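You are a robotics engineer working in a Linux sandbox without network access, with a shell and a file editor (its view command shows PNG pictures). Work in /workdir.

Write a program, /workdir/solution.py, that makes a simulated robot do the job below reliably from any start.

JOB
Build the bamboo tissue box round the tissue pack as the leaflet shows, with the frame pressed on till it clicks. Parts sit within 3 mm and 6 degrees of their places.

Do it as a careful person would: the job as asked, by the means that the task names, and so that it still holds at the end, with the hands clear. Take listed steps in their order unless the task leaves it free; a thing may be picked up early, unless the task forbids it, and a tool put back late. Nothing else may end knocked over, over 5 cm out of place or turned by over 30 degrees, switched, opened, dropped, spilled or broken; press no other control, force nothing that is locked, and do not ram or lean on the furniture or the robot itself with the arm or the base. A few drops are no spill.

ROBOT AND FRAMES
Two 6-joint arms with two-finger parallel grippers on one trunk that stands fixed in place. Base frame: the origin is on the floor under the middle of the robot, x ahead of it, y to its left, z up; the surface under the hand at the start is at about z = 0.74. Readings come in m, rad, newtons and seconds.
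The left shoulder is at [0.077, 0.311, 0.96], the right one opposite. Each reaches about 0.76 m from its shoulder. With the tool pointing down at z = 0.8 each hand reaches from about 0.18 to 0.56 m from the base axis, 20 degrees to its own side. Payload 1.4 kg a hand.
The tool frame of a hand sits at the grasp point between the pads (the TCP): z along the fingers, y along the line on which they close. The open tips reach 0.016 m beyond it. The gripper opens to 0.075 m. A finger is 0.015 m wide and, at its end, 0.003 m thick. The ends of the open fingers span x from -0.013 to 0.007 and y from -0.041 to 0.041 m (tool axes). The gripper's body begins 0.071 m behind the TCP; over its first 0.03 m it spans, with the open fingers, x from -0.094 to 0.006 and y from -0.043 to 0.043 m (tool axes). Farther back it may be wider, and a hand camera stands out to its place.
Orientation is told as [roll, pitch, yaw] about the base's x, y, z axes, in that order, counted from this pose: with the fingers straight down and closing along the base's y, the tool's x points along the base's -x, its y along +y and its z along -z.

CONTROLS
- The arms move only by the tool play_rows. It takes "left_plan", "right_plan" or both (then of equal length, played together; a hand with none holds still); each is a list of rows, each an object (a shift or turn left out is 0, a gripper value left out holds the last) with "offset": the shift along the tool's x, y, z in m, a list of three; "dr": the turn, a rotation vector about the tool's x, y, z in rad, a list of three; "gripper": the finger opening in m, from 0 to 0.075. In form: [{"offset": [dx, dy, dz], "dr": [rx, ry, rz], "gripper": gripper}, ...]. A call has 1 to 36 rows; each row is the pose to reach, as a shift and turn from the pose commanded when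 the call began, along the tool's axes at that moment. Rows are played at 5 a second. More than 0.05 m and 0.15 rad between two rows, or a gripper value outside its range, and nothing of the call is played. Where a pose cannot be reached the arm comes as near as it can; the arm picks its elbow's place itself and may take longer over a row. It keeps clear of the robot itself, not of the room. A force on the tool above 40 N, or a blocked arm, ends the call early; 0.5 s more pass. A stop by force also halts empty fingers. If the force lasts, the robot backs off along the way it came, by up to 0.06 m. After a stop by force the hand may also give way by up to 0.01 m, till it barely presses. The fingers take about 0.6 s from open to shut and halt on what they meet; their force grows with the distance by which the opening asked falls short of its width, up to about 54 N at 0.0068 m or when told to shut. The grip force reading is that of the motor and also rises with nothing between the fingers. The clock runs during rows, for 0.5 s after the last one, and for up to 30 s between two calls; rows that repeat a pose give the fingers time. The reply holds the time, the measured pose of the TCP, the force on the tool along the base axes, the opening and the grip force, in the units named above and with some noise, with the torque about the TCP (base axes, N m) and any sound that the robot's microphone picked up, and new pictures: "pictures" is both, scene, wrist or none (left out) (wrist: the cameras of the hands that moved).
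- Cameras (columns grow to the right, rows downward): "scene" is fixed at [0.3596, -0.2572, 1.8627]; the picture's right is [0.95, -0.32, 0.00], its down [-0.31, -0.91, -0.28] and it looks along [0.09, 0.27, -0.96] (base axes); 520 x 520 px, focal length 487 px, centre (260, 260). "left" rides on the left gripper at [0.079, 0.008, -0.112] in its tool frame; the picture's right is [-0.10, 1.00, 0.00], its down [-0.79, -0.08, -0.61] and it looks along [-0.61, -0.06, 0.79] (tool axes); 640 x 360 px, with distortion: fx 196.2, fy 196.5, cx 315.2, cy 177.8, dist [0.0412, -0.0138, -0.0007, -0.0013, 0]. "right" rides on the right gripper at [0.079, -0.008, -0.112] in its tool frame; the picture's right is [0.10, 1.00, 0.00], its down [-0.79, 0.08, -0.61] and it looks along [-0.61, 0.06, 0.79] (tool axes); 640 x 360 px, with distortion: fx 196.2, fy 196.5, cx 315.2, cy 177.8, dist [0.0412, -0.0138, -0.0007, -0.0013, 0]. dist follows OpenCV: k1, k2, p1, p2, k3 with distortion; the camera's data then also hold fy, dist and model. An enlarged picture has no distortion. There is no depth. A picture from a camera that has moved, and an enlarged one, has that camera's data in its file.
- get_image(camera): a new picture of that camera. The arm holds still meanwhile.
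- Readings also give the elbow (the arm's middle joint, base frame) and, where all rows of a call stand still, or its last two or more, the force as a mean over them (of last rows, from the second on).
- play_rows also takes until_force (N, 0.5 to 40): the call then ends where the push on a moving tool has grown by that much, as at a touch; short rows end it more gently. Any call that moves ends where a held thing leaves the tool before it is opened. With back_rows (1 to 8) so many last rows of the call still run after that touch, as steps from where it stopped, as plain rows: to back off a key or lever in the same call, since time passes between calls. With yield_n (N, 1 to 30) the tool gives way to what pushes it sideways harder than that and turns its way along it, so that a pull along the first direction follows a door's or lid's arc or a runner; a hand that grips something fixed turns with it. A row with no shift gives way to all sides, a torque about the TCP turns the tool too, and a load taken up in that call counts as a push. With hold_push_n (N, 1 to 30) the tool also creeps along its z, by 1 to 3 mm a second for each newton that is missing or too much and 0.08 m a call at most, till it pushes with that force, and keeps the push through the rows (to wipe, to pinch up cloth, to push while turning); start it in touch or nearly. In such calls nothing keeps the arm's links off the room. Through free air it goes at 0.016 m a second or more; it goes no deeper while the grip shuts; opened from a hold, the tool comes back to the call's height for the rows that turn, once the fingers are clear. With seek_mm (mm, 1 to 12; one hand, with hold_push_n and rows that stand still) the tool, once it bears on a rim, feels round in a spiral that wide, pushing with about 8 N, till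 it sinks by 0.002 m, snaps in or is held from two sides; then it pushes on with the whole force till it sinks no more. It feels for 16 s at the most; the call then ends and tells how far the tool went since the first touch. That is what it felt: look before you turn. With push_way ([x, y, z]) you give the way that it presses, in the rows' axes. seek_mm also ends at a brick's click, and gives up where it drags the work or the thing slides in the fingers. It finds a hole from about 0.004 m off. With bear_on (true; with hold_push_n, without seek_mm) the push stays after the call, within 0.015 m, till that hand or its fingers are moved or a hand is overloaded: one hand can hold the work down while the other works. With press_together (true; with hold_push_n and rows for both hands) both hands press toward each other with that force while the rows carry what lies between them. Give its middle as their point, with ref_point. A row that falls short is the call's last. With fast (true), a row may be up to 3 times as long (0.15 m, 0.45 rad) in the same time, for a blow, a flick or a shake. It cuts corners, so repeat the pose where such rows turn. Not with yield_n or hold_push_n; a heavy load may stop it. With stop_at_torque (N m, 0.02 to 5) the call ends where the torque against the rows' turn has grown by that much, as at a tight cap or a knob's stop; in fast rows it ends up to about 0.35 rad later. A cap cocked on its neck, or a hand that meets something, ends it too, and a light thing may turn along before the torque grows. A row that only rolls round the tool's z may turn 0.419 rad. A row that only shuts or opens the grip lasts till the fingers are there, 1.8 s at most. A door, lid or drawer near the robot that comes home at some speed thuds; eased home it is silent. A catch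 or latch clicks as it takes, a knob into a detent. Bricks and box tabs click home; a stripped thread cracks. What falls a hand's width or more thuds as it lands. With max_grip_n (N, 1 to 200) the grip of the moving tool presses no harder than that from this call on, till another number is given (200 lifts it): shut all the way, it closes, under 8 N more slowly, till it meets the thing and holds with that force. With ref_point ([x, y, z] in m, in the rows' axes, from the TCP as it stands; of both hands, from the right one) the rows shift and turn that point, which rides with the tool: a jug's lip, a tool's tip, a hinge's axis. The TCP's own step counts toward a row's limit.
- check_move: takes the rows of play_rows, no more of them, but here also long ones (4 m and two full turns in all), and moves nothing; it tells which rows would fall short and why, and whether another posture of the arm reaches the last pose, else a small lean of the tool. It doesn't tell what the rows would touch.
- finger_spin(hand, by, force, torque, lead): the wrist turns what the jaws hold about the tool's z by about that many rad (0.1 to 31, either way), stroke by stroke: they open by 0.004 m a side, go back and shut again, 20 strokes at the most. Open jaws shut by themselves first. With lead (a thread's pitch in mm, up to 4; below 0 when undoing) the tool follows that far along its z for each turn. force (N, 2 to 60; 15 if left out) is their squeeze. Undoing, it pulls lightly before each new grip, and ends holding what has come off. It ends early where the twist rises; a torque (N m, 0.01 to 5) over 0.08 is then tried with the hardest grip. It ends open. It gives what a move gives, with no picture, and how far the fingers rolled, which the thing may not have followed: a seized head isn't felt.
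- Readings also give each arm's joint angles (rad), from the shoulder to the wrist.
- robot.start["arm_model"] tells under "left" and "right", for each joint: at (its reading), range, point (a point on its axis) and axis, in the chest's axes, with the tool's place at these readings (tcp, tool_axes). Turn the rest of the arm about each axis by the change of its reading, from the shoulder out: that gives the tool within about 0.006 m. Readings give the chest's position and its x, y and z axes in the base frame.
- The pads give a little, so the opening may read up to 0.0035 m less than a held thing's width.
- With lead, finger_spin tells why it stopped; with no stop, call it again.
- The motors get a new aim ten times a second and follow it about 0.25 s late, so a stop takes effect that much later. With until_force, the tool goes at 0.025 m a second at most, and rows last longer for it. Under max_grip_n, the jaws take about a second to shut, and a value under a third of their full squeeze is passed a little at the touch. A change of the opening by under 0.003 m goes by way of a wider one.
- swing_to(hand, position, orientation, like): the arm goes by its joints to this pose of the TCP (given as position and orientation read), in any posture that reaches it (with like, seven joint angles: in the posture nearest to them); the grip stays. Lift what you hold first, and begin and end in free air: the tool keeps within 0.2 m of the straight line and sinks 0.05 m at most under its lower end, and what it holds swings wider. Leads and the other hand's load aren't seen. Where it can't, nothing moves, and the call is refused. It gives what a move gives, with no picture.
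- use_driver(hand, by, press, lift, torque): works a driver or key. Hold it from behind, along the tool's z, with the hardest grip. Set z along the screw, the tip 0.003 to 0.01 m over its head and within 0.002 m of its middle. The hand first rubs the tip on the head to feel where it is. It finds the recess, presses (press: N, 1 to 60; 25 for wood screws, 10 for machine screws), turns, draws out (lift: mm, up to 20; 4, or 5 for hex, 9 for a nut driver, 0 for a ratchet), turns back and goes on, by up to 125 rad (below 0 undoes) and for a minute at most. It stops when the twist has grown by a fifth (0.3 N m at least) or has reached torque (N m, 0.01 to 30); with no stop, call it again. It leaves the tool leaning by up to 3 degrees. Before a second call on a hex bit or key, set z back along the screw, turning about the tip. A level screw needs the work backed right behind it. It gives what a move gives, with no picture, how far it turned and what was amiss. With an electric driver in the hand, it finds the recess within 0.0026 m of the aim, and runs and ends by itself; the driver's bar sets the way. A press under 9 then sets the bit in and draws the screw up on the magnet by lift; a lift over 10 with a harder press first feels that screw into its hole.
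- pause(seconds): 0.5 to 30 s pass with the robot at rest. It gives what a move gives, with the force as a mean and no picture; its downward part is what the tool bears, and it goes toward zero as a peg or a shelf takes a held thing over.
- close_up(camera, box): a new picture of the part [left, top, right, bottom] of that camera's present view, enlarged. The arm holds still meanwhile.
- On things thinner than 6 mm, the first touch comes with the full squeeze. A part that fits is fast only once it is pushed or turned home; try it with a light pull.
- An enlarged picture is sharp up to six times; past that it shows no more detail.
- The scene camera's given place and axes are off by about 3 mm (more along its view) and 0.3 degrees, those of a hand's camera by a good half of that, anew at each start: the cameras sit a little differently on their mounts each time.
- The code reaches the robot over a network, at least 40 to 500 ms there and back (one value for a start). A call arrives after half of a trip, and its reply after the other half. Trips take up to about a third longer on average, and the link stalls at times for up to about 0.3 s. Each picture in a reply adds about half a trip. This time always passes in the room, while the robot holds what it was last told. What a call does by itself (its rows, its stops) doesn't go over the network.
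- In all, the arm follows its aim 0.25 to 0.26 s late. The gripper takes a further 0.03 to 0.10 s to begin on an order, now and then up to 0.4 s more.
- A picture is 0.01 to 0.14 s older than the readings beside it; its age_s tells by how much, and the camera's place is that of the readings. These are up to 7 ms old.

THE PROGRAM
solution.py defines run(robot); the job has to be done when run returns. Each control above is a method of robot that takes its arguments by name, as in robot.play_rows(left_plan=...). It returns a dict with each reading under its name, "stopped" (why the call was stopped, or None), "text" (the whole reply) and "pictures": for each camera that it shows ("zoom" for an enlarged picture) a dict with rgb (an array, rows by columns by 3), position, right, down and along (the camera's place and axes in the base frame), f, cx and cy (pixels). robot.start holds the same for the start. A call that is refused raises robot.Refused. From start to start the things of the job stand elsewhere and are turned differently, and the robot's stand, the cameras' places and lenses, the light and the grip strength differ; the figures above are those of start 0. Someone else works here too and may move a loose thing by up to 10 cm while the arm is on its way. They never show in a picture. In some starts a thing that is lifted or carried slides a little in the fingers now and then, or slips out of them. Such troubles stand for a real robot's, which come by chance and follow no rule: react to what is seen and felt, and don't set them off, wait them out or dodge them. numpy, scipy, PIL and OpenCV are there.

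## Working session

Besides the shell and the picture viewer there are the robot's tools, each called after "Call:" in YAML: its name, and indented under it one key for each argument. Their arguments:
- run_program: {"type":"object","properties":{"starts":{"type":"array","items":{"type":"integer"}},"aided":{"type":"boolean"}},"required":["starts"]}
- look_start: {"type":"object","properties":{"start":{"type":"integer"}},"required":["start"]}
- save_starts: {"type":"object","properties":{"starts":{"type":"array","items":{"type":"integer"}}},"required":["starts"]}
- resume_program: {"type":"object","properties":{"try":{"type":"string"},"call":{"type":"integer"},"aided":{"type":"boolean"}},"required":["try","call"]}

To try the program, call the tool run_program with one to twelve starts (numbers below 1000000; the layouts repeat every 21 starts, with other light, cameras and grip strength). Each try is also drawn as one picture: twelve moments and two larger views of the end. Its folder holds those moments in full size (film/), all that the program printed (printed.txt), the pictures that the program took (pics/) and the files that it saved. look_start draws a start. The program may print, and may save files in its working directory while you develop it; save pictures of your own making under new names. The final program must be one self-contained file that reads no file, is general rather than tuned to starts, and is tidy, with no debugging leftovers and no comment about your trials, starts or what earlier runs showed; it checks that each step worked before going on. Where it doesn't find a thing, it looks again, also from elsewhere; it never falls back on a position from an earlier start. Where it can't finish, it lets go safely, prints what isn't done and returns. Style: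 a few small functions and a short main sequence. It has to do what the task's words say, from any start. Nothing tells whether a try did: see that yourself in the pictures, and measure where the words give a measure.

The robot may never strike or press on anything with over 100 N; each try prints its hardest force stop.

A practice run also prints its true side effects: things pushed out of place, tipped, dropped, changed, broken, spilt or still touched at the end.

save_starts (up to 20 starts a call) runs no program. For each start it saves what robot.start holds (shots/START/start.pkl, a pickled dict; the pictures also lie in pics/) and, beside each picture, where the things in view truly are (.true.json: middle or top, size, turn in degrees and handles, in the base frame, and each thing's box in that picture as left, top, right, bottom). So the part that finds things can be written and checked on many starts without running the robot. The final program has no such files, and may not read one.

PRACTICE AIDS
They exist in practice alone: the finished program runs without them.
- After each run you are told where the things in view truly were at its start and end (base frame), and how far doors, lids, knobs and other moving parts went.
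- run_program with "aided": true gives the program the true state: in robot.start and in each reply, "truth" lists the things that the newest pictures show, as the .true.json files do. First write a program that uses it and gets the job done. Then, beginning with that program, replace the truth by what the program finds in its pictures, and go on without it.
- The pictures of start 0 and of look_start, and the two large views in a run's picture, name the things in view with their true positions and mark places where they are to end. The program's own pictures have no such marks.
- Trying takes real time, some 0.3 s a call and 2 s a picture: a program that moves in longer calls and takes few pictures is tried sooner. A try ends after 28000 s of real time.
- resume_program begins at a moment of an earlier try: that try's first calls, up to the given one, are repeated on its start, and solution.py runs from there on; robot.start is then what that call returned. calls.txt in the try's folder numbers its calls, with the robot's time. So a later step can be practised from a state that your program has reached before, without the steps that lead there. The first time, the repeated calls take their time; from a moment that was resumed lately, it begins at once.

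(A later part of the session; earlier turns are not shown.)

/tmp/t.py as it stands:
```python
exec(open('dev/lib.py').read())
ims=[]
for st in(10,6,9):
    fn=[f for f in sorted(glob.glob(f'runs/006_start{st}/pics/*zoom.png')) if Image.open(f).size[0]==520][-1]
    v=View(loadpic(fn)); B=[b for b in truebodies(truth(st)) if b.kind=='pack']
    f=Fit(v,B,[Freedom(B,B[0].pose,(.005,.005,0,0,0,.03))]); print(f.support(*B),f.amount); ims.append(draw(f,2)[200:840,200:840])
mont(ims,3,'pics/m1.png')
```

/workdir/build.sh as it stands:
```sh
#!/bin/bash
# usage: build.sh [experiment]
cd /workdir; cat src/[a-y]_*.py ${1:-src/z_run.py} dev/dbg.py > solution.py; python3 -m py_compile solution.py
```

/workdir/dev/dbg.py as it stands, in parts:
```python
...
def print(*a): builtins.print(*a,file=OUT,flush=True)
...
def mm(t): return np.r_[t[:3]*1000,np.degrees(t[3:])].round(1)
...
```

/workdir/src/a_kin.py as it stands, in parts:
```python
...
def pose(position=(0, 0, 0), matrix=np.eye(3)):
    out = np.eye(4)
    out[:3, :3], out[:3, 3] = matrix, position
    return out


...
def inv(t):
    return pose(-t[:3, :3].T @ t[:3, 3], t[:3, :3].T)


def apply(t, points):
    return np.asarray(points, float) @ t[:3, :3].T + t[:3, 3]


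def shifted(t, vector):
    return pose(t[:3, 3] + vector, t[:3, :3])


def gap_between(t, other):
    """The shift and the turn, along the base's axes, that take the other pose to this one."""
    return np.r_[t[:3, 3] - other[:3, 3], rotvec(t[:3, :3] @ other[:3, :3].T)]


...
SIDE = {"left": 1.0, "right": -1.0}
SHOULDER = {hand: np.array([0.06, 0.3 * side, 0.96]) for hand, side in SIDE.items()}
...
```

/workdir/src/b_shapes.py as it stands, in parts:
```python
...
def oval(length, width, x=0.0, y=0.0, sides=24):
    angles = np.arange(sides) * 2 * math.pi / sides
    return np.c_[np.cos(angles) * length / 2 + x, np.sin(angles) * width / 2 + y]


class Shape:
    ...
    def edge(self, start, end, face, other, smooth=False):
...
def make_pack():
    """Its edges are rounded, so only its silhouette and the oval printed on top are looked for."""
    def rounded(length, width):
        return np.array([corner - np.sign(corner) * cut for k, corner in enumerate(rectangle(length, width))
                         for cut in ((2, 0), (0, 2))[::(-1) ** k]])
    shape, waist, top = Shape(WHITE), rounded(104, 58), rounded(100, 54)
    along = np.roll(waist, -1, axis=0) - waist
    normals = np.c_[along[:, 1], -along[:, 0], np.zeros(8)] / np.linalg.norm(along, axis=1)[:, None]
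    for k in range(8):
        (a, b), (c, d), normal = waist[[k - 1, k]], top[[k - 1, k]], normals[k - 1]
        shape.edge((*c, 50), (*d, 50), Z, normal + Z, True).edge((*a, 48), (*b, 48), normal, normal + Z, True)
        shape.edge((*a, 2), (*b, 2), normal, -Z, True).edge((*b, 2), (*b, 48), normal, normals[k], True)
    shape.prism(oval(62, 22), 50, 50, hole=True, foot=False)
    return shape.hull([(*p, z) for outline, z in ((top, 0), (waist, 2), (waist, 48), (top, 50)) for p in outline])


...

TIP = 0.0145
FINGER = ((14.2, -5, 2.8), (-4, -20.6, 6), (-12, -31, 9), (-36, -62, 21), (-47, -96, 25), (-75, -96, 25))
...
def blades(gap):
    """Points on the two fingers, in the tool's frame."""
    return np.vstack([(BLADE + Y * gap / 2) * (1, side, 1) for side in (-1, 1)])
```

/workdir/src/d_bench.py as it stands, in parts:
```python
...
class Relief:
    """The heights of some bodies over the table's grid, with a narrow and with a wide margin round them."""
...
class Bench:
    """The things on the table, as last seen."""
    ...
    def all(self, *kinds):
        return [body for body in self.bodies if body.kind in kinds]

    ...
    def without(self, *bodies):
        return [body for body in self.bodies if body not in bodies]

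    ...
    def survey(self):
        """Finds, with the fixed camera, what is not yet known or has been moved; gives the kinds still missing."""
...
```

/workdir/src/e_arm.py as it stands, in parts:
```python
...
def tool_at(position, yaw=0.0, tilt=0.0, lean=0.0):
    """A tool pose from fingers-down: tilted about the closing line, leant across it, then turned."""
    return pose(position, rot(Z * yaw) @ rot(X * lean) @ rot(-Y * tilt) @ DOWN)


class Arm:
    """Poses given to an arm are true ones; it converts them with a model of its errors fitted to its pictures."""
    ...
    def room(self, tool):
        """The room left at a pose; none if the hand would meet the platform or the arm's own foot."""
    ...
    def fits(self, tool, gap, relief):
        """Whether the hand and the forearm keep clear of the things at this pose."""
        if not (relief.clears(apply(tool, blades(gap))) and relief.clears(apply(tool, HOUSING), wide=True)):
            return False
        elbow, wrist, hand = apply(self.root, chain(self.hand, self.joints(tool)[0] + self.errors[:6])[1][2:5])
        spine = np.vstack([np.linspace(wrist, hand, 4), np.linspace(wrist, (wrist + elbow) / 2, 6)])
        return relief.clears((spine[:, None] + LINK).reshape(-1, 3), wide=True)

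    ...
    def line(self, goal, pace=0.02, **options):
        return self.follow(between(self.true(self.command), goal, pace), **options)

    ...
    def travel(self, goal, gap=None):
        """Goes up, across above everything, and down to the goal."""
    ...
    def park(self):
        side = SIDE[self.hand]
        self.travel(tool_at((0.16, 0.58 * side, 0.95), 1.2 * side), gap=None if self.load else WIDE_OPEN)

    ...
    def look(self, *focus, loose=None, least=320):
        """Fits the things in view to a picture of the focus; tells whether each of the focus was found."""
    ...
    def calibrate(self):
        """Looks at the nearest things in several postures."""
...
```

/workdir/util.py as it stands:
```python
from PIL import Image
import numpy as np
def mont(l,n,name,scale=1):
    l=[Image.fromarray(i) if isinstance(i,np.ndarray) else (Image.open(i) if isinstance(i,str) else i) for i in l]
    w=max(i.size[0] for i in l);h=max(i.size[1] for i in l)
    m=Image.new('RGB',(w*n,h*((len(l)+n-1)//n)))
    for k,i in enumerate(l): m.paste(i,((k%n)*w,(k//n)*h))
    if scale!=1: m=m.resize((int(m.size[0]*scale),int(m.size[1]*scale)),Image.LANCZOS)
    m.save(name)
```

View /workdir/pics/m1.png

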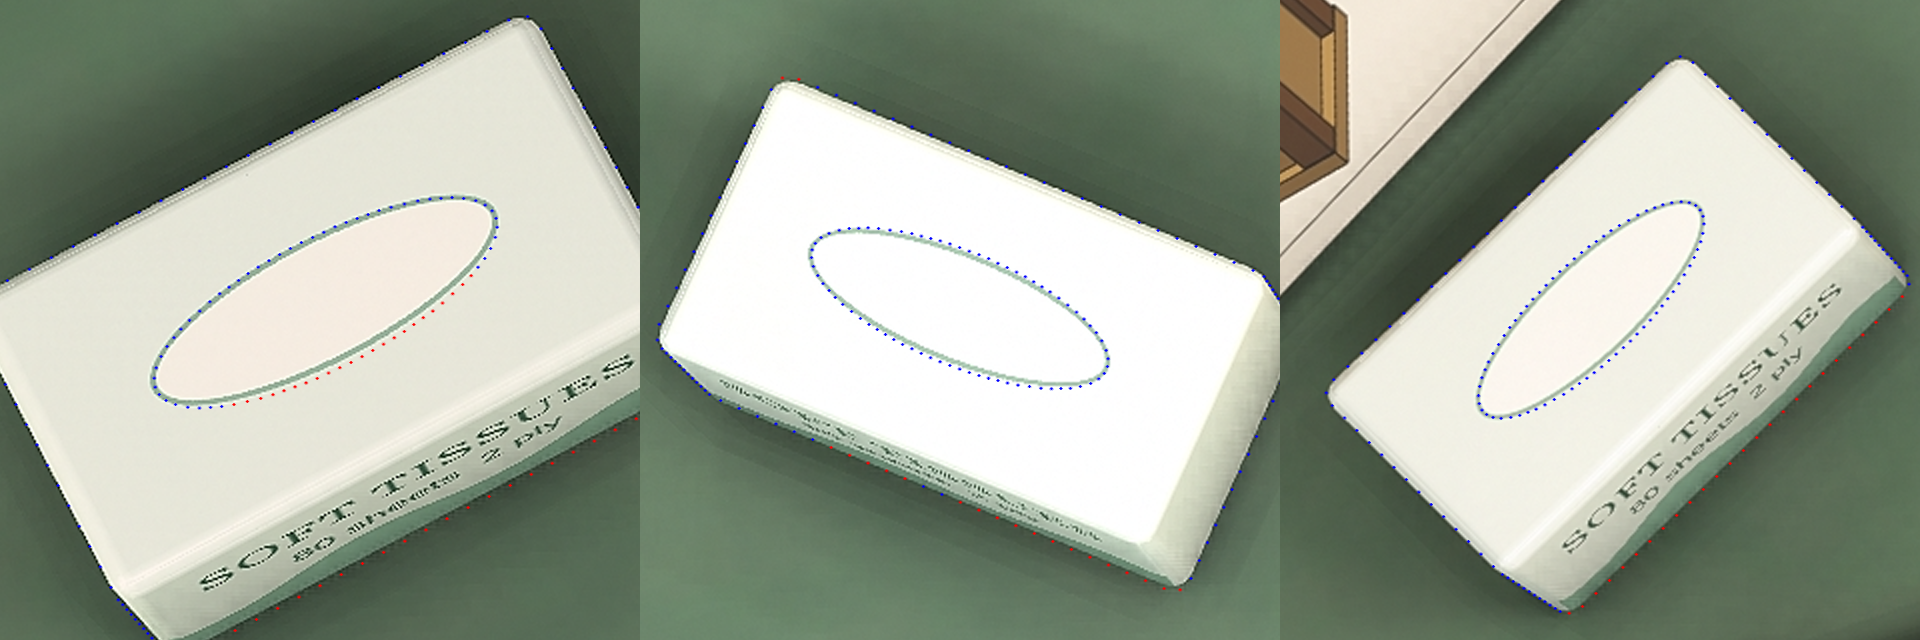

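```bash
cd /workdir; export OMP_NUM_THREADS=1 OPENBLAS_NUM_THREADS=1; python3 - <<'E'
p='/workdir/src/b_shapes.py'; s=open(p).read()
s=s.replace('oval(62, 22)','oval(62.4, 20.9)')
s=s.replace('''        shape.edge((*a, 2), (*b, 2), normal, -Z, True).edge((*b, 2), (*b, 48), normal, normals[k], True)
''','''        shape.edge((*b, 2), (*b, 48), normal, normals[k], True)
        if abs(normal[0]) > 0.9:
            shape.edge((*a, 2), (*b, 2), normal, -Z, True)
''').replace('"""Its edges are rounded, so only its silhouette and the oval printed on top are looked for."""','"""It is rounded and green along its foot, so only its white silhouette and the oval on top are looked for."""')
open(p,'w').write(s)
E
python3 /tmp/t.py; ./build.sh dev/e4.py
```

```text
0.9328208687477594 [ 0.71  -1.506  0.367]
0.9637833349448786 [-1.345 -0.326  0.058]
0.9780459465908455 [-0.539 -1.469  0.309]
```

Call:
run_program:
  starts: [6,9,0]

```text
start 6: the program ran to its end; ended at 219 s after 82 calls; force stops 0; side effects: none; picture: runs/008_start6/film.png
truly, at the start (base frame, m): floor board middle [0.368, -0.034, 0.751], turned -152.0 degrees; grooved post middle [0.444, 0.27, 0.794], turned -103.0 degrees; grooved post middle [0.431, 0.217, 0.794], turned -13.0 degrees; grooved post middle [0.419, 0.163, 0.794], turned -13.0 degrees; grooved post middle [0.406, 0.11, 0.794], turned 77.0 degrees; short panel middle [0.412, -0.275, 0.783], turned -76.0 degrees; short panel middle [0.453, -0.265, 0.783], turned -76.0 degrees; long panel middle [0.493, -0.255, 0.783], turned -76.0 degrees; long panel middle [0.534, -0.245, 0.783], turned -76.0 degrees; tissue pack middle [0.645, 0.097, 0.765], turned 43.0 degrees; press plate middle [0.604, 0.245, 0.745],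 turned -12.0 degrees; slotted lid middle [0.623, -0.041, 0.747], turned -22.0 degrees; box frame middle [0.423, -0.499, 0.746], turned -74.0 degrees; panel rack middle [0.473, -0.26, 0.75], turned -76.0 degrees; post stand middle [0.425, 0.19, 0.749], turned -103.0 degrees
truly, at the end (base frame, m): floor board middle [0.368, -0.034, 0.751], turned -152.0 degrees; grooved post middle [0.444, 0.27, 0.794], turned -103.0 degrees; grooved post middle [0.431, 0.217, 0.794], turned -13.0 degrees; grooved post middle [0.419, 0.163, 0.794], turned -13.0 degrees; grooved post middle [0.406, 0.11, 0.794], turned 77.0 degrees; short panel middle [0.412, -0.275, 0.783], turned -76.0 degrees; short panel middle [0.453, -0.265, 0.783], turned -76.0 degrees; long panel middle [0.493, -0.255, 0.783], turned -76.0 degrees; long panel middle [0.534, -0.245, 0.783], turned -76.0 degrees; tissue pack middle [0.625, 0.105, 0.765], turned 44.0 degrees; press plate middle [0.604, 0.245, 0.745], turned -12.0 degrees; slotted lid middle [0.617, -0.044, 0.747], turned -23.0 degrees; box frame middle [0.423, -0.499, 0.746], turned -74.0 degrees

start 9: the program ran to its end; ended at 201 s after 73 calls; force stops 0; side effects: none; picture: runs/008_start9/film.png
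truly, at the start (base frame, m): floor board middle [0.519, 0.055, 0.751], turned -9.0 degrees; grooved post middle [0.39, 0.372, 0.794], turned -108.0 degrees; grooved post middle [0.373, 0.32, 0.794], turned -18.0 degrees; grooved post middle [0.356, 0.268, 0.794], turned -18.0 degrees; grooved post middle [0.339, 0.216, 0.794], turned 72.0 degrees; short panel middle [0.469, -0.148, 0.783], turned -93.0 degrees; short panel middle [0.511, -0.15, 0.783], turned -93.0 degrees; long panel middle [0.553, -0.152, 0.783], turned -93.0 degrees; long panel middle [0.595, -0.154, 0.783], turned -93.0 degrees; tissue pack middle [0.703, 0.236, 0.765], turned -89.0 degrees; press plate middle [0.669, 0.443, 0.745], turned 174.0 degrees; slotted lid middle [0.566, 0.249, 0.747], turned 65.0 degrees; box frame middle [0.486, -0.352, 0.746], turned -141.0 degrees; post stand middle [0.364, 0.294, 0.749], turned -108.0 degrees; panel rack middle [0.532, -0.151, 0.75], turned -93.0 degrees
truly, at the end (base frame, m): floor board middle [0.519, 0.055, 0.751], turned -9.0 degrees; grooved post middle [0.39, 0.372, 0.794], turned -108.0 degrees; grooved post middle [0.373, 0.32, 0.794], turned -18.0 degrees; grooved post middle [0.356, 0.268, 0.794], turned -18.0 degrees; grooved post middle [0.339, 0.216, 0.794], turned 72.0 degrees; short panel middle [0.469, -0.148, 0.783], turned -93.0 degrees; short panel middle [0.511, -0.15, 0.783], turned -93.0 degrees; long panel middle [0.553, -0.152, 0.783], turned -93.0 degrees; long panel middle [0.595, -0.154, 0.783], turned -93.0 degrees; tissue pack middle [0.705, 0.236, 0.765], turned -89.0 degrees; press plate middle [0.669, 0.443, 0.745], turned 174.0 degrees; slotted lid middle [0.565, 0.249, 0.747], turned 65.0 degrees; box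 frame middle [0.486, -0.352, 0.746], turned -141.0 degrees; leaflet middle [0.877, 0.174, 0.873], turned -85.0 degrees; post stand middle [0.364, 0.294, 0.749], turned -108.0 degrees; panel rack middle [0.532, -0.151, 0.75], turned -93.0 degrees
^^^^^
  File "solution.py", line 1029, in run
    arm.park()
    ~~~~~~~~^^
  File "solution.py", line 923, in park
    self.travel(tool_at((0.16, 0.58 * side, 0.95), 1.2 * side), gap=None if self.load else WIDE_OPEN)
    ~~~~~~~~~~~^^^^^^^^^^^^^^^^^^^^^^^^^^^^^^^^^^^^^^^^^^^^^^^^^^^^^^^^^^^^^^^^^^^^^^^^^^^^^^^^^^^^^^
  File "solution.py", line 915, in travel
    stopped = self.follow(up[2::2] + up[-1:] + across + down[-1:] + down[-3:0:-2] + [goal, goal], gap=gap)
  File "solution.py", line 889, in follow
    raise Trouble("the way is out of reach")
<run_path>.Trouble: the way is out of reach

start 0: the program ran to its end; ended at 179 s after 66 calls; force stops 0; side effects: none; picture: runs/008_start0/film.png
truly, at the start (base frame, m): floor board middle [0.537, 0.045, 0.751], turned 155.0 degrees; grooved post middle [0.408, 0.348, 0.794], turned -77.0 degrees; grooved post middle [0.421, 0.294, 0.794], turned 13.0 degrees; grooved post middle [0.434, 0.241, 0.794], turned 13.0 degrees; grooved post middle [0.446, 0.187, 0.794], turned 103.0 degrees; short panel middle [0.464, -0.153, 0.783], turned -115.0 degrees; short panel middle [0.503, -0.17, 0.783], turned -115.0 degrees; long panel middle [0.541, -0.188, 0.783], turned -115.0 degrees; long panel middle [0.579, -0.205, 0.783], turned -115.0 degrees; tissue pack middle [0.717, 0.124, 0.765], turned 113.0 degrees; press plate middle [0.554, 0.342, 0.745], turned -4.0 degrees; slotted lid middle [0.758, -0.108, 0.747], turned 142.0 degrees; box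 frame middle [0.564, -0.369, 0.746], turned 174.0 degrees; post stand middle [0.427, 0.268, 0.749], turned -77.0 degrees; panel rack middle [0.522, -0.179, 0.75], turned -115.0 degrees
truly, at the end (base frame, m): floor board middle [0.537, 0.045, 0.751], turned 155.0 degrees; grooved post middle [0.408, 0.348, 0.794], turned -77.0 degrees; grooved post middle [0.421, 0.294, 0.794], turned 13.0 degrees; grooved post middle [0.434, 0.241, 0.794], turned 13.0 degrees; grooved post middle [0.446, 0.187, 0.794], turned 103.0 degrees; short panel middle [0.464, -0.153, 0.783], turned -115.0 degrees; short panel middle [0.503, -0.17, 0.783], turned -115.0 degrees; long panel middle [0.541, -0.188, 0.783], turned -115.0 degrees; long panel middle [0.579, -0.205, 0.783], turned -115.0 degrees; tissue pack middle [0.715, 0.124, 0.765], turned 113.0 degrees; press plate middle [0.554, 0.342, 0.745], turned -4.0 degrees; slotted lid middle [0.757, -0.108, 0.747], turned 142.0 degrees; box frame middle [0.564, -0.369, 0.746], turned 174.0 degrees
```

```bash
cd /workdir; for s in 6 9 0; do echo == $s; grep -v "^    #\|search\|grooves" runs/008_start$s/out.txt | cut -c1-150 | grep -v "^  File\|^    [a-z~]" ; done
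```

```text
== 6
[]
fingers left 0.64 [-1.36 -0.42  1.6 ]
  look001 l tool [-2.7 -4.9  0.3  0.8 -1.2  1.3] | stand 0.95/47 [ 0.4  0.9  0.   0.   0.  -0.1]
  look002 l tool [-0.1 -2.3 -5.5  0.1 -0.6  0.1] | board 0.95/107 [ 0.1  1.6  0.  -0.   0.  -0.1]
  look003 l tool [-0.2  0.5  1.6  0.   0.   0.1] | stand 0.94/51 [ 0.4  0.   0.   0.  -0.   0.1]
  look004 l tool [-1.5  0.3 -0.3  0.4 -0.1 -0.2] | board 0.84/86 [-0.2 -1.  -0.   0.  -0.   0.1]
  look005 l tool [ 0.3 -2.6  0.8 -0.3 -0.1 -0. ] | stand 0.97/63 [-0.6  0.3 -0.  -0.   0.  -0.1]
[  5.19  12.85   2.07 -22.02  18.11  26.75  -7.58  -4.     1.04   1.05 -12.84  -0.01  -0.17  -1.    -0.38   1.8    1.23  -0.36]
fingers right 0.78 [-1.57 -1.21  3.01]
  look006 r tool [-1.1 -8.1  0.2 -1.3  0.6 -1. ] | board 0.96/112 [-0.2  1.7  0.  -0.   0.  -0.3]
  look007 r tool [-1.1  1.8  0.7  0.5 -0.2  0.3] | rack 0.92/99 [ 0.   0.8  0.  -0.   0.  -0.1]
  look008 r tool [-2.7 -5.  -3.7 -0.9 -0.6  0.1] | board 0.77/87 [ 1.4 -0.1  0.   0.  -0.   0.1]
  look009 r tool [-1.   0.8 -1.2  0.4  0.1 -0.2] | rack 0.97/70 [-0.1 -0.2  0.   0.  -0.   0. ]
  look010 r tool [-0.7 -0.5 -0.2 -0.1 -0.2 -0.1] | board 0.87/104 [-1.4 -1.   0.   0.  -0.   0.1]
[  0.11  17.45  10.03   9.78  -0.37  13.26   1.48  -5.44  -0.37   2.3  -20.12   0.    -0.15  -0.46  -0.83   0.5   -0.22   0.85]
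  look011 l tool [ 0.6  0.9 -0.3  0.1 -0.   0.2] | board 0.95/38 [ 0.6 -3.  -0.   0.   0.   0. ]
   touch 3.0 at [-0.1  0.6  4.2] [-0.3 -0.7 -0.5]
   touch 2.0 at [0.  0.5 3.1] [ 0.2 -1.  -0.2]
   touch 1.0 at [-0.4  0.3  2.4] [-0.2 -0.6 -0.4]
   touch 0.0 at [-0.5  0.8  1.3] [-0.1 -0.6  1.7]
   touch -1.0 at [-0.9  0.4  1. ] [0.4 0.2 4.5]
   touch -2.0 at [-0.8  0.7  0.8] [ 0.2 -0.7  7.7]
   touch -3.0 at [-0.8  0.7  0.8] [ 0.6 -0.6  7.5]
lid 0 0.9 1
  look012 r tool [ 0.8  2.2 -1.  -0.3  0.6 -0. ] | lid 0.93/122 [ 0.4  0.2  0.  -0.   0.  -0.1]
  look013 r tool [-0.4  0.1  1.  -0.1  0.3 -0. ] | lid 0.81/105 [ 0.2  0.2  0.   0.  -0.   0.1]
pressed [ 1.8  0.8  0.3  0.3 -0.1 -0.2] [-0.87 -0.47  2.18]
dragged [-24.5 -11.4   0.4   0.3  -1.   -0.1] [ 2.05  1.35 -0.35]
  look014 r tool [ 0.5 -1.3 -1.1 -0.  -0.1 -0.2] | lid 0.96/93 [11.8  5.4 -0.  -0.   0.  -0.5]
MOVED lid 0 0.9 True [-1.9 -0.8 -0.  -0.   0.  -0.5] along 0.002047470495227808
lid 0.7 0 2
  look015 r tool [-1.1 -0.  -0.8  0.1 -0.3  0.3] | lid 0.82/174 [-0.6 -1.3  0.   0.  -0.   0.1]
  look016 r tool [ 0.  -0.4  0.3 -0.   0.1  0. ] | lid 0.69/160 [-0.2 -0.5 -0.   0.  -0.   0. ]
pressed [ 1.1  0.5 -0.1  0.2 -0.4 -0.1] [-3.68 -1.53  2.86]
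dragged [-23.2 -10.5   0.5   0.6  -1.3  -0.1] [ 3.42  1.63 -0.16]
  look017 r tool [-0.2  0.2 -1.1  0.1 -0.   0.1] | lid 0.86/126 [ 7.9  2.8 -0.   0.  -0.  -0.5]
MOVED lid 0.7 0 True [-5.8 -3.3 -0.   0.  -0.  -0.5] along 0.006665408199840088
pack 0 0.9 2
  look018 l tool [-1.1 -1.3 -1.  -0.   0.6 -0.1] | pack 0.93/86 [-0.7 -0.9  0.   0.   0.   0. ]
  look019 l tool [ 0.1 -0.1 -0.   0.2  0.1 -0. ] | pack 0.86/71 [-0.   0.1 -0.  -0.   0.   0.1]
pressed [-0.  -0.7 -0.8  0.  -0.4  0. ] [ 0.22 -0.21  1.58]
dragged [-28.   10.3  -3.2  -0.   -0.1  -0.2] [ 2.65 -0.85 -2.24]
  look020 l tool [-0.2  1.4 -0.3 -0.3  0.2 -0. ] | pack 0.89/55 [13.2 -6.3 -0.   0.   0.   0.1]
MOVED pack 0 0.9 True [-1.  -1.2 -0.   0.   0.   0.1] along 0.00048690313153507196
pack 0.7 0 2
  look021 l tool [-1.2 -2.1  0.2  0.2 -0.1 -0.1] | pack 0.96/106 [ 0.4  0.2 -0.   0.  -0.  -0.4]
  look022 l tool [-0.  -0.3 -0.2  0.1 -0.   0. ] | pack 0.86/102 [-0.1  0.   0.  -0.  -0.  -0. ]
pressed [ 0.9 -1.   0.8 -0.1 -0.6  0. ] [-1.78  0.11  2.33]
dragged [-23.2   7.9   1.1  -0.5  -1.5   0.1] [ 4.27 -1.81  0.65]
  look023 l tool [ 0.2  0.2 -0.7  0.2  0.1  0.2] | pack 0.94/84 [-5.6  2.5  0.  -0.  -0.   0.3]
MOVED pack 0.7 0 True [-19.7   7.6   0.   -0.   -0.    0.3] along 0.021165133776716194
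plate 0 0.9 0
plate 0.7 0 0
real 257 cpu 39
== 9
[]
fingers left 0.53 [-0.15 -0.13  0.64]
  look001 l tool [-7.5  3.2  1.7  1.5 -1.5 -0.5] | stand 0.96/66 [ 0.8 -0.1  0.   0.  -0.   0. ]
fingers left 0.67 [-0.14 -0.13  0.66]
  look002 l tool [-0.3 -2.9 -8.7 -0.1 -0.   0. ] | board 0.89/94 [-0.6  0.8  0.  -0.   0.  -0.6]
  look003 l tool [-3.1 -0.8  1.6  0.2 -0.1 -0.1] | board 0.84/77 [ 1.6 -0.9  0.   0.  -0.   0.2]
  look004 l tool [ 1.1 -1.5 -0.1  0.1 -0.  -0.1] | stand 0.68/66 [-1.2 -0.4  0.  -0.   0.  -0.1]
  look005 l tool [-0.1 -0.4 -1.2  0.1 -0.2  0.2] | board 0.97/106 [-1.   0.8  0.   0.  -0.   0.1]
[  3.43   4.07   8.12 -33.14  21.95  -4.89 -13.25   0.4    2.22   3.02  -6.61  -0.01  -0.47  -1.27  -0.76  -0.57  -0.27   1.09]
fingers right 0.88 [0.91 0.29 1.8 ]
  look006 r tool [-6.2  0.8  0.6 -2.1  1.2 -1.1] | frame 0.96/130 [ 0.2 -1.   0.  -0.  -0.  -0. ]
  look007 r tool [-0.8  0.1 -1.3 -0.9  0.5 -0.3] | rack 0.91/87 [ 0.1  0.8 -0.  -0.   0.  -0.1]
  look008 r tool [-1.7 -0.4  1.4  0.4 -0.4  0.2] | frame 0.94/107 [-0.2  0.1  0.  -0.  -0.   0.1]
  look009 r tool [-0.9 -0.7 -1.2 -0.2  0.   0.1] | rack 0.92/58 [-0.3 -0.8 -0.   0.  -0.   0.2]
  look010 r tool [ 1.3  2.5 -0.4  0.   0.   0. ] | frame 0.97/138 [-0.1 -0.6  0.   0.  -0.  -0. ]
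[12.14 10.48 14.07  4.22 37.42 31.36 -1.21  1.33  3.2  -0.57 -6.37  0.03 -0.33  0.43 -0.85  3.87 -4.28  0.95]
  look011 l tool [ 0.   0.   0.4 -0.1 -0.1 -0.2] | board 0.00/0 [ 0.  0.  0.  0. -0.  0.]
   touch 3.0 at [1.3 1.2 5. ] [ 2.5 -1.6 -0. ]
   touch 2.0 at [1.2 0.8 3.4] [ 2.5 -1.4 -0.3]
   touch 1.0 at [1.1 0.4 2.1] [ 2.5 -0.9 -0.2]
   touch 0.0 at [0.9 0.7 1.5] [ 4.2 -2.7  1.1]
   touch -1.0 at [1.  0.7 1.4] [ 2.2 -1.   1.6]
   touch -2.0 at [0.5 0.3 1. ] [ 2.3 -0.5  6.9]
   touch -3.0 at [0.3 0.4 0.5] [ 2.9 -0.4 10.6]
lid 0 0.9 1
  look012 l tool [-0.8 -0.1 -1.1 -0.3 -0.   0. ] | lid 0.92/128 [-1.   0.6 -0.   0.  -0.   0.2]
  look013 l tool [ 0.   0.1 -0.6 -0.2 -0.1  0. ] | lid 0.94/106 [-0.9  0.3  0.   0.  -0.   0.1]
pressed [ 0.8 -0.4 -2.8 -0.3 -0.  -0.2] [-1.56  0.08  1.5 ]
dragged [-31.    2.8  -4.   -0.2   0.1  -0.3] [ 1.07  0.19 -1.84]
  look014 l tool [-0.5  0.3 -0.3 -0.   0.1  0. ] | lid 0.96/104 [13.  -1.2  0.   0.  -0.   0.2]
MOVED lid 0 0.9 True [-1.9  0.3  0.   0.  -0.   0.2] along 0.0019153736522198915
lid 0.7 0 0
pack 0 0.9 2
  look015 l tool [-2.  -0.9  1.1  0.  -0.2  0. ] | pack 0.76/86 [-0.3  0.4  0.  -0.   0.  -0. ]
  look016 l tool [-0.1  0.2 -0.1  0.  -0.1  0. ] | pack 0.63/78 [ 0.2 -0.1  0.  -0.   0.  -0. ]
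pressed [-0.1 -0.7 -1.   0.1 -0.1  0.3] [-3.08  0.74  1.44]
dragged [-31.2   2.7  -4.1   0.2   0.1  -0. ] [ 3.86 -1.11 -1.91]
  look017 l tool [-0.1  0.5 -0.1  0.3  0.5  0. ] | pack 0.63/64 [14.1 -1.8  0.   0.  -0.   0.6]
MOVED pack 0 0.9 True [-0.9 -0.3  0.   0.  -0.   0.6] along 0.0008148649466629958
pack 0.7 0 2
  look018 l tool [-0.3 -0.7 -0.8 -0.1  0.1  0.1] | pack 0.64/109 [ 0.2  0.3  0.  -0.   0.  -0.2]
  look019 l tool [-0.  -0.6 -0.4 -0.   0.1 -0. ] | pack 0.59/98 [ 0.   0.3  0.  -0.   0.  -0. ]
pressed [-0.5  0.1  1.2 -0.  -0.2  0. ] [-5.2   0.13  1.83]
dragged [-35.2   3.9  -2.8  -0.1   0.   -0.3] [ 4.07 -0.34 -1.05]
  look020 l tool [ 1.   1.  -1.   0.1 -0.5  0. ] | pack 0.51/69 [18.8 -1.4 -0.  -0.   0.  -0.5]
MOVED pack 0.7 0 False [-14.9   1.5   0.    0.    0.    0. ] along 0.014999999999999998
Traceback (most recent call last):
<run_path>.Trouble: the way is out of reach

real 236 cpu 36
== 0
[]
fingers left 0.54 [ 0.73 -0.27  2.7 ]
  look001 l tool [ 7.2  2.8  3.7  2.1 -2.8 -0.5] | stand 0.96/51 [ 0.2  0.1 -0.   0.  -0.  -0.2]
fingers left 0.46 [ 0.81 -0.21  2.51]
  look002 l tool [ 0.9 -1.4 -5.3  0.5 -0.5  0.1] | board 0.91/108 [ 0.3  1.   0.  -0.  -0.  -0.4]
fingers left 0.74 [ 0.82 -0.22  2.62]
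  look003 l tool [-1.6  1.2 -1.4 -0.1 -0.  -0.1] | board 0.93/65 [ 1.  -1.   0.   0.  -0.   0.1]
  look004 l tool [ 0.6 -2.6 -0.   0.2 -0.3 -0.1] | stand 0.97/72 [-0.7  0.2  0.   0.  -0.   0.2]
  look005 l tool [ 0.2  1.  -0.2 -0.   0.2  0.3] | board 0.97/105 [-0.9  0.3 -0.  -0.   0.  -0. ]
[  6.45   9.08  -1.11 -44.39  37.81  -1.6   -4.42  -1.46   0.9    2.04 -11.39  -0.01   0.26  -0.25  -0.45   0.49  -2.17   0.24]
fingers right 0.67 [1.94 0.74 0.73]
  look006 r tool [ 6.1  2.5 -0.5  0.2 -1.1 -2.8] | rack 0.93/83 [-0.  -0.3 -0.   0.   0.   0.1]
  look007 r tool [ 1.4  2.1  0.8 -0.1  0.6  0.2] | frame 0.92/116 [0.2 0.5 0.  0.  0.  0.3]
  look008 r tool [-1.4 -2.6 -2.6 -0.2 -0.3 -0.1] | rack 0.95/62 [ 0.8  0.7  0.  -0.   0.  -0.2]
  look009 r tool [ 1.2 -0.4  2.5  0.1 -0.1  0.2] | frame 0.95/94 [ 0.  -0.8  0.   0.   0.   0.1]
  look010 r tool [ 0.  -0.5 -1.8 -0.2  0.3 -0. ] | rack 0.93/96 [-0.4  0.2  0.  -0.  -0.   0.2]
[ -1.98   3.41   3.17 -13.4   -3.96  43.74   4.38   0.5    0.03  -2.68  -5.78  -0.01   0.07  -0.21  -0.01   0.81  -5.11   1.9 ]
  look011 l tool [ 0.5 -1.7  0.  -0.1 -0.2 -0.1] | board 0.66/4 [ 0.2 -0.8 -0.   0.  -0.   0.1]
   touch 3.0 at [-0.2  0.4  3.4] [-1.   0.4 -0.1]
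   touch 2.0 at [-0.2  0.6  3.2] [-0.8  0.2  0.4]
   touch 1.0 at [-0.2  0.9  1.7] [-1.   0.3  0.1]
   touch 0.0 at [-0.6  0.4  1.2] [-1.3  0.9  4.5]
   touch -1.0 at [-0.6  0.4  1.2] [-1.2  1.1  4. ]
   touch -2.0 at [-0.8  0.3  0.9] [-1.7  1.2  8.4]
   touch -3.0 at [-0.7  0.6  0.9] [ 0.2 -0.7  8.6]
lid 0 0.9 1
  look012 r tool [-2.   0.  -1.8  0.3  0.2  0. ] | lid 0.86/149 [ 0.4  0.1 -0.   0.  -0.  -0. ]
  look013 r tool [ 0.1  0.2 -0.3  0.1 -0.1  0. ] | lid 0.90/136 [-0.1 -0.1 -0.   0.  -0.  -0.1]
pressed [ 0.2  0.9 -1.1  0.2 -0.2  0.1] [-1.95 -0.4   1.51]
dragged [-27.   -6.8  -0.8   0.3  -0.7  -0.1] [ 4.32  1.21 -1.06]
  look014 r tool [ 0.2  0.9 -0.7 -0.   0.2 -0. ] | lid 0.90/122 [13.5  3.8 -0.   0.  -0.  -0.1]
MOVED lid 0 0.9 True [-1.  -0.2 -0.   0.  -0.  -0.1] along 0.0009637265536558072
lid 0.7 0 0
pack 0 0.9 2
  look015 l tool [-0.7 -0.7 -1.3  0.2  0.7 -0.2] | pack 0.96/90 [-0.2 -0.1  0.  -0.   0.  -0.4]
  look016 l tool [-0.  -0.1  0.1  0.   0.2 -0. ] | pack 0.97/85 [ 0.1 -0.3  0.   0.  -0.  -0. ]
pressed [ 0.4 -0.6  0.7 -0.4 -0.4  0. ] [-2.91  1.15  2.06]
dragged [-25.7   7.1   0.7  -0.3  -1.    0.1] [ 3.23 -1.09 -0.26]
  look017 l tool [ 2.4  2.5 -0.5  0.2 -0.2 -0. ] | pack 0.96/68 [14.5 -3.6  0.  -0.   0.  -0.3]
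MOVED pack 0 0.9 True [-0.   0.2  0.  -0.   0.  -0.3] along 0.00010131151783117682
pack 0.7 0 0
plate 0 0.9 0
plate 0.7 0 0
real 216 cpu 36
```

```bash
cd /workdir; export OMP_NUM_THREADS=1 OPENBLAS_NUM_THREADS=1; sed -i 's/TIP = 0.0145/TIP = 0.0156/' src/b_shapes.py; sed -i 's/raise Trouble("the way is out of reach")/raise Trouble(f"the way is out of reach {q} {room} {len(readings)} {len(poses)}")/' src/e_arm.py
cat > dev/e6.py <<'E'

def tip_at(p,yaw,tilt,lean,gap=0):
    T=tool_at((0,0,0),yaw,tilt,lean); P=apply(T,blades(gap)); low=P[P[:,2]<P[:,2].min()+.0005].mean(0); low[2]=P[:,2].min()
    return shifted(T,np.array(p)-low)
def run(robot):
    bench=Bench(robot); arms=[Arm(robot,bench,h) for h in SIDE]
    for a in arms: a.park()
    print(bench.survey())
    for a in arms: a.calibrate(); a.park()
    for kind,top,off,deep,tilt,lean,roll,gap in(('lid',.014,.03,.012,0,.9,1.57,0),('lid',.014,0,.007,0,.9,1.57,0),('lid',.014,.03,.012,.65,0,0,.03),('pack',.05,.012,.012,0,.9,1.57,0),('pack',.05,.012,.012,.9,0,0,.03),('pack',.05,.012,.010,.6,0,0,.03),('plate',.01,0,.007,0,.9,1.57,0)):
        b=bench.all(kind)[0]
        try:
            arm=min(arms,key=lambda a:np.linalg.norm(b.pose[:3,3]-SHOULDER[a.hand]))
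            way=(b.pose[:3,3]-SHOULDER[arm.hand])*(1,1,0); way/=np.linalg.norm(way); hd=math.atan2(way[1],way[0])
            p=min((apply(b.pose,(0,s*off,top)) for s in(-1,1)),key=lambda p:p@way)+way*(0 if off else .006)
            C=[tip_at(p,hd+s*roll,tilt,-s*lean,gap) for s in(-1,1)]; rel=Relief(bench.without(b))
            C=[T for T in C if arm.room(shifted(T,-Z*deep))>.03 and arm.fits(T,gap,rel)]
            print(kind,off,tilt,lean,len(C))
            if not C: continue
            T=C[0]; G=inv(b.pose)@T
            arm.travel(shifted(T,Z*.02),gap=gap); arm.look(b); T=b.pose@G; p0=b.pose.copy()
            arm.line(shifted(T,-Z*deep),pace=.004,rest=2); print('pressed',mm(gap_between(arm.tool,T)),arm.force)
            arm.line(shifted(T,-Z*deep-way*.03),pace=.004,rest=2); print('dragged',mm(gap_between(arm.tool,T)),arm.force)
            arm.line(shifted(T,Z*.03-way*.03)); b.pose=shifted(b.pose,-way*.015)
            ok=arm.look(b,loose={b:(.015,.015,0,0,0,.2)},least=480); print('MOVED',kind,off,tilt,lean,ok,mm(gap_between(b.pose,p0)),'along',-(b.pose[:3,3]-p0[:3,3])@way)
            arm.park()
            if not ok: bench.survey()
        except Trouble as e: print('TROUBLE',e)
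E
./build.sh dev/e6.py; python3 -c "
from util import *
mont(['runs/008_start9/look%03d.jpg'%k for k in (15,16,19,20)],2,'pics/m1.png',.8)"
```

```text
(no output)
```

View /workdir/pics/m1.png

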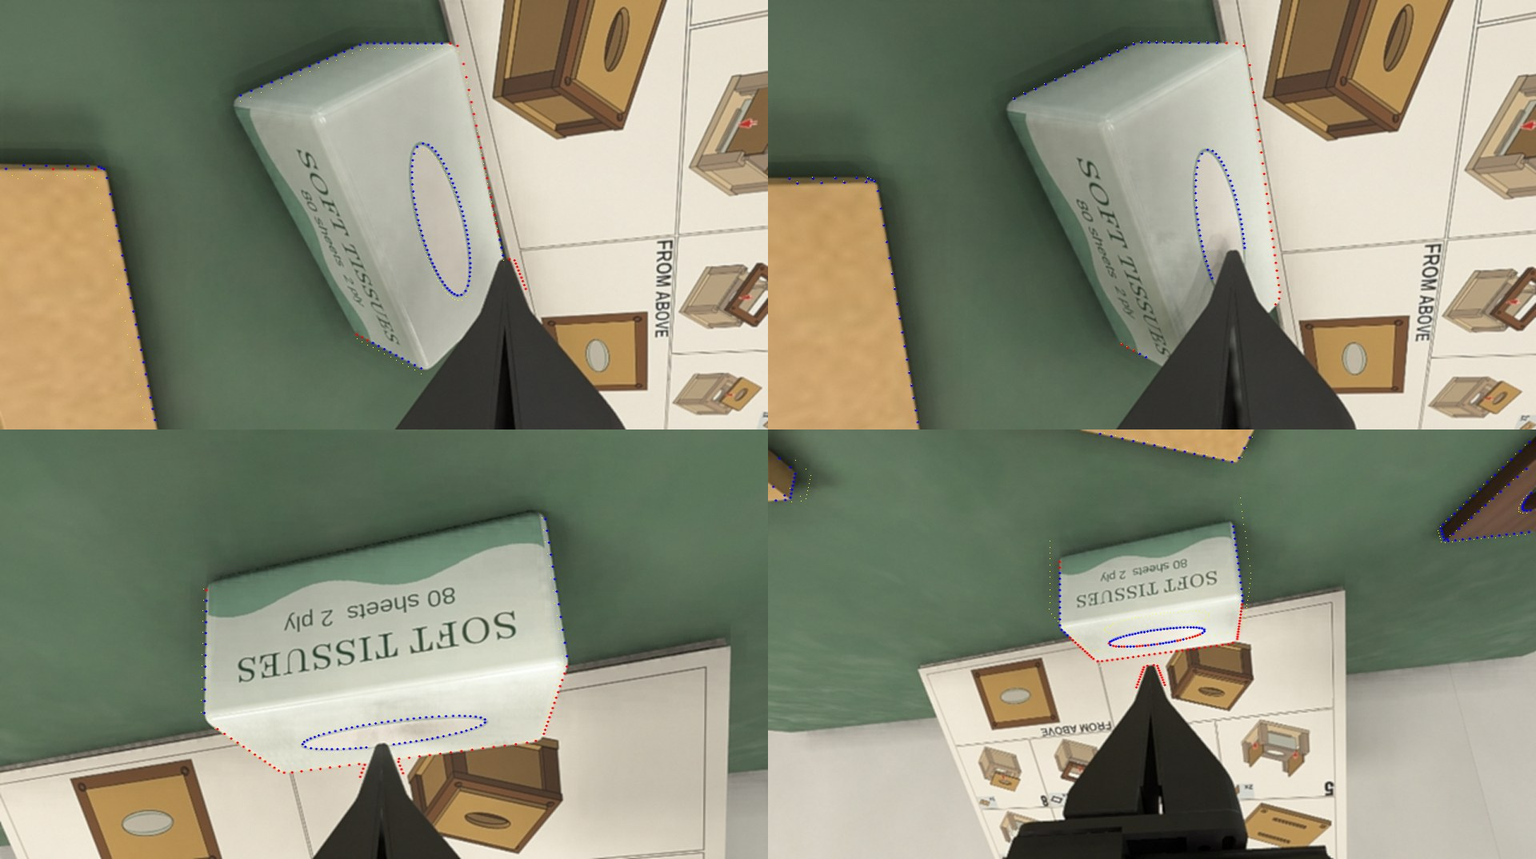

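Call:
run_program:
  starts: [1,9,7]

```text
start 1: the program ran to its end; ended at 324 s after 86 calls; force stops 0; side effects: none; picture: runs/009_start1/film.png
truly, at the start (base frame, m): floor board middle [0.604, -0.033, 0.751], turned 111.0 degrees; grooved post middle [0.478, 0.292, 0.794], turned -102.0 degrees; grooved post middle [0.466, 0.238, 0.794], turned -12.0 degrees; grooved post middle [0.455, 0.184, 0.794], turned -12.0 degrees; grooved post middle [0.443, 0.13, 0.794], turned 78.0 degrees; short panel middle [0.412, -0.225, 0.783], turned -88.0 degrees; short panel middle [0.454, -0.224, 0.783], turned -88.0 degrees; long panel middle [0.496, -0.222, 0.783], turned -88.0 degrees; long panel middle [0.538, -0.22, 0.783], turned -88.0 degrees; tissue pack middle [0.737, -0.093, 0.765], turned 89.0 degrees; press plate middle [0.749, 0.349, 0.745], turned -169.0 degrees; slotted lid middle [0.708, 0.226, 0.747], turned 93.0 degrees; box frame middle [0.583, -0.405, 0.746], turned -85.0 degrees; panel rack middle [0.475, -0.223, 0.75], turned -88.0 degrees; post stand middle [0.461, 0.211, 0.749], turned -102.0 degrees
truly, at the end (base frame, m): floor board middle [0.604, -0.033, 0.751], turned 111.0 degrees; grooved post middle [0.478, 0.292, 0.794], turned -102.0 degrees; grooved post middle [0.466, 0.238, 0.794], turned -12.0 degrees; grooved post middle [0.455, 0.184, 0.794], turned -12.0 degrees; grooved post middle [0.443, 0.13, 0.794], turned 78.0 degrees; short panel middle [0.412, -0.225, 0.783], turned -88.0 degrees; short panel middle [0.454, -0.224, 0.783], turned -88.0 degrees; long panel middle [0.496, -0.222, 0.783], turned -88.0 degrees; long panel middle [0.538, -0.22, 0.783], turned -88.0 degrees; tissue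 pack middle [0.732, -0.094, 0.765], turned 91.0 degrees; press plate middle [0.736, 0.349, 0.745], turned -171.0 degrees; slotted lid middle [0.688, 0.228, 0.747], turned 90.0 degrees; box frame middle [0.583, -0.405, 0.746], turned -85.0 degrees

start 9: the program ran to its end; ended at 279 s after 80 calls; force stops 0; side effects: none; picture: runs/009_start9/film.png
truly, at the start (base frame, m): floor board middle [0.519, 0.055, 0.751], turned -9.0 degrees; grooved post middle [0.39, 0.372, 0.794], turned -108.0 degrees; grooved post middle [0.373, 0.32, 0.794], turned -18.0 degrees; grooved post middle [0.356, 0.268, 0.794], turned -18.0 degrees; grooved post middle [0.339, 0.216, 0.794], turned 72.0 degrees; short panel middle [0.469, -0.148, 0.783], turned -93.0 degrees; short panel middle [0.511, -0.15, 0.783], turned -93.0 degrees; long panel middle [0.553, -0.152, 0.783], turned -93.0 degrees; long panel middle [0.595, -0.154, 0.783], turned -93.0 degrees; tissue pack middle [0.703, 0.236, 0.765], turned -89.0 degrees; press plate middle [0.669, 0.443, 0.745], turned 174.0 degrees; slotted lid middle [0.566, 0.249, 0.747], turned 65.0 degrees; box frame middle [0.486, -0.352, 0.746], turned -141.0 degrees; post stand middle [0.364, 0.294, 0.749], turned -108.0 degrees; panel rack middle [0.532, -0.151, 0.75], turned -93.0 degrees
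truly, at the end (base frame, m): floor board middle [0.519, 0.055, 0.751], turned -9.0 degrees; grooved post middle [0.39, 0.372, 0.794], turned -108.0 degrees; grooved post middle [0.373, 0.32, 0.794], turned -18.0 degrees; grooved post middle [0.356, 0.268, 0.794], turned -18.0 degrees; grooved post middle [0.339, 0.216, 0.794], turned 72.0 degrees; short panel middle [0.469, -0.148, 0.783], turned -93.0 degrees; short panel middle [0.511, -0.15, 0.783], turned -93.0 degrees; long panel middle [0.553, -0.152, 0.783], turned -93.0 degrees; long panel middle [0.595, -0.154, 0.783], turned -93.0 degrees; tissue pack middle [0.703, 0.236, 0.765], turned -89.0 degrees; press plate middle [0.654, 0.441, 0.745], turned 172.0 degrees; slotted lid middle [0.556, 0.25, 0.747], turned 65.0 degrees; box frame middle [0.486, -0.352, 0.746], turned -141.0 degrees

start 7: the program ran to its end; ended at 210 s after 65 calls; force stops 0; side effects: none; picture: runs/009_start7/film.png
truly, at the start (base frame, m): floor board middle [0.396, 0.004, 0.751], turned -155.0 degrees; grooved post middle [0.444, 0.332, 0.794], turned -75.0 degrees; grooved post middle [0.458, 0.279, 0.794], turned 15.0 degrees; grooved post middle [0.473, 0.226, 0.794], turned 15.0 degrees; grooved post middle [0.487, 0.173, 0.794], turned 105.0 degrees; short panel middle [0.457, -0.237, 0.783], turned -70.0 degrees; short panel middle [0.496, -0.222, 0.783], turned -70.0 degrees; long panel middle [0.536, -0.208, 0.783], turned -70.0 degrees; long panel middle [0.575, -0.193, 0.783], turned -70.0 degrees; tissue pack middle [0.604, -0.031, 0.765], turned 96.0 degrees; press plate middle [0.72, 0.333, 0.745], turned -80.0 degrees; slotted lid middle [0.755, 0.088, 0.747], turned -57.0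 degrees; box frame middle [0.753, -0.174, 0.746], turned 88.0 degrees; post stand middle [0.466, 0.252, 0.749], turned -75.0 degrees; panel rack middle [0.516, -0.215, 0.75], turned -70.0 degrees
truly, at the end (base frame, m): floor board middle [0.396, 0.004, 0.751], turned -155.0 degrees; grooved post middle [0.444, 0.332, 0.794], turned -75.0 degrees; grooved post middle [0.458, 0.279, 0.794], turned 15.0 degrees; grooved post middle [0.473, 0.226, 0.794], turned 15.0 degrees; grooved post middle [0.487, 0.173, 0.794], turned 105.0 degrees; short panel middle [0.457, -0.237, 0.783], turned -70.0 degrees; short panel middle [0.496, -0.222, 0.783], turned -70.0 degrees; long panel middle [0.536, -0.208, 0.783], turned -70.0 degrees; long panel middle [0.575, -0.193, 0.783], turned -70.0 degrees; tissue pack middle [0.581, -0.043, 0.765], turned 96.0 degrees; press plate middle [0.705, 0.332, 0.745], turned -82.0 degrees; slotted lid middle [0.755, 0.088, 0.747], turned -57.0 degrees; box frame middle [0.753, -0.174, 0.746], turned 88.0 degrees
```

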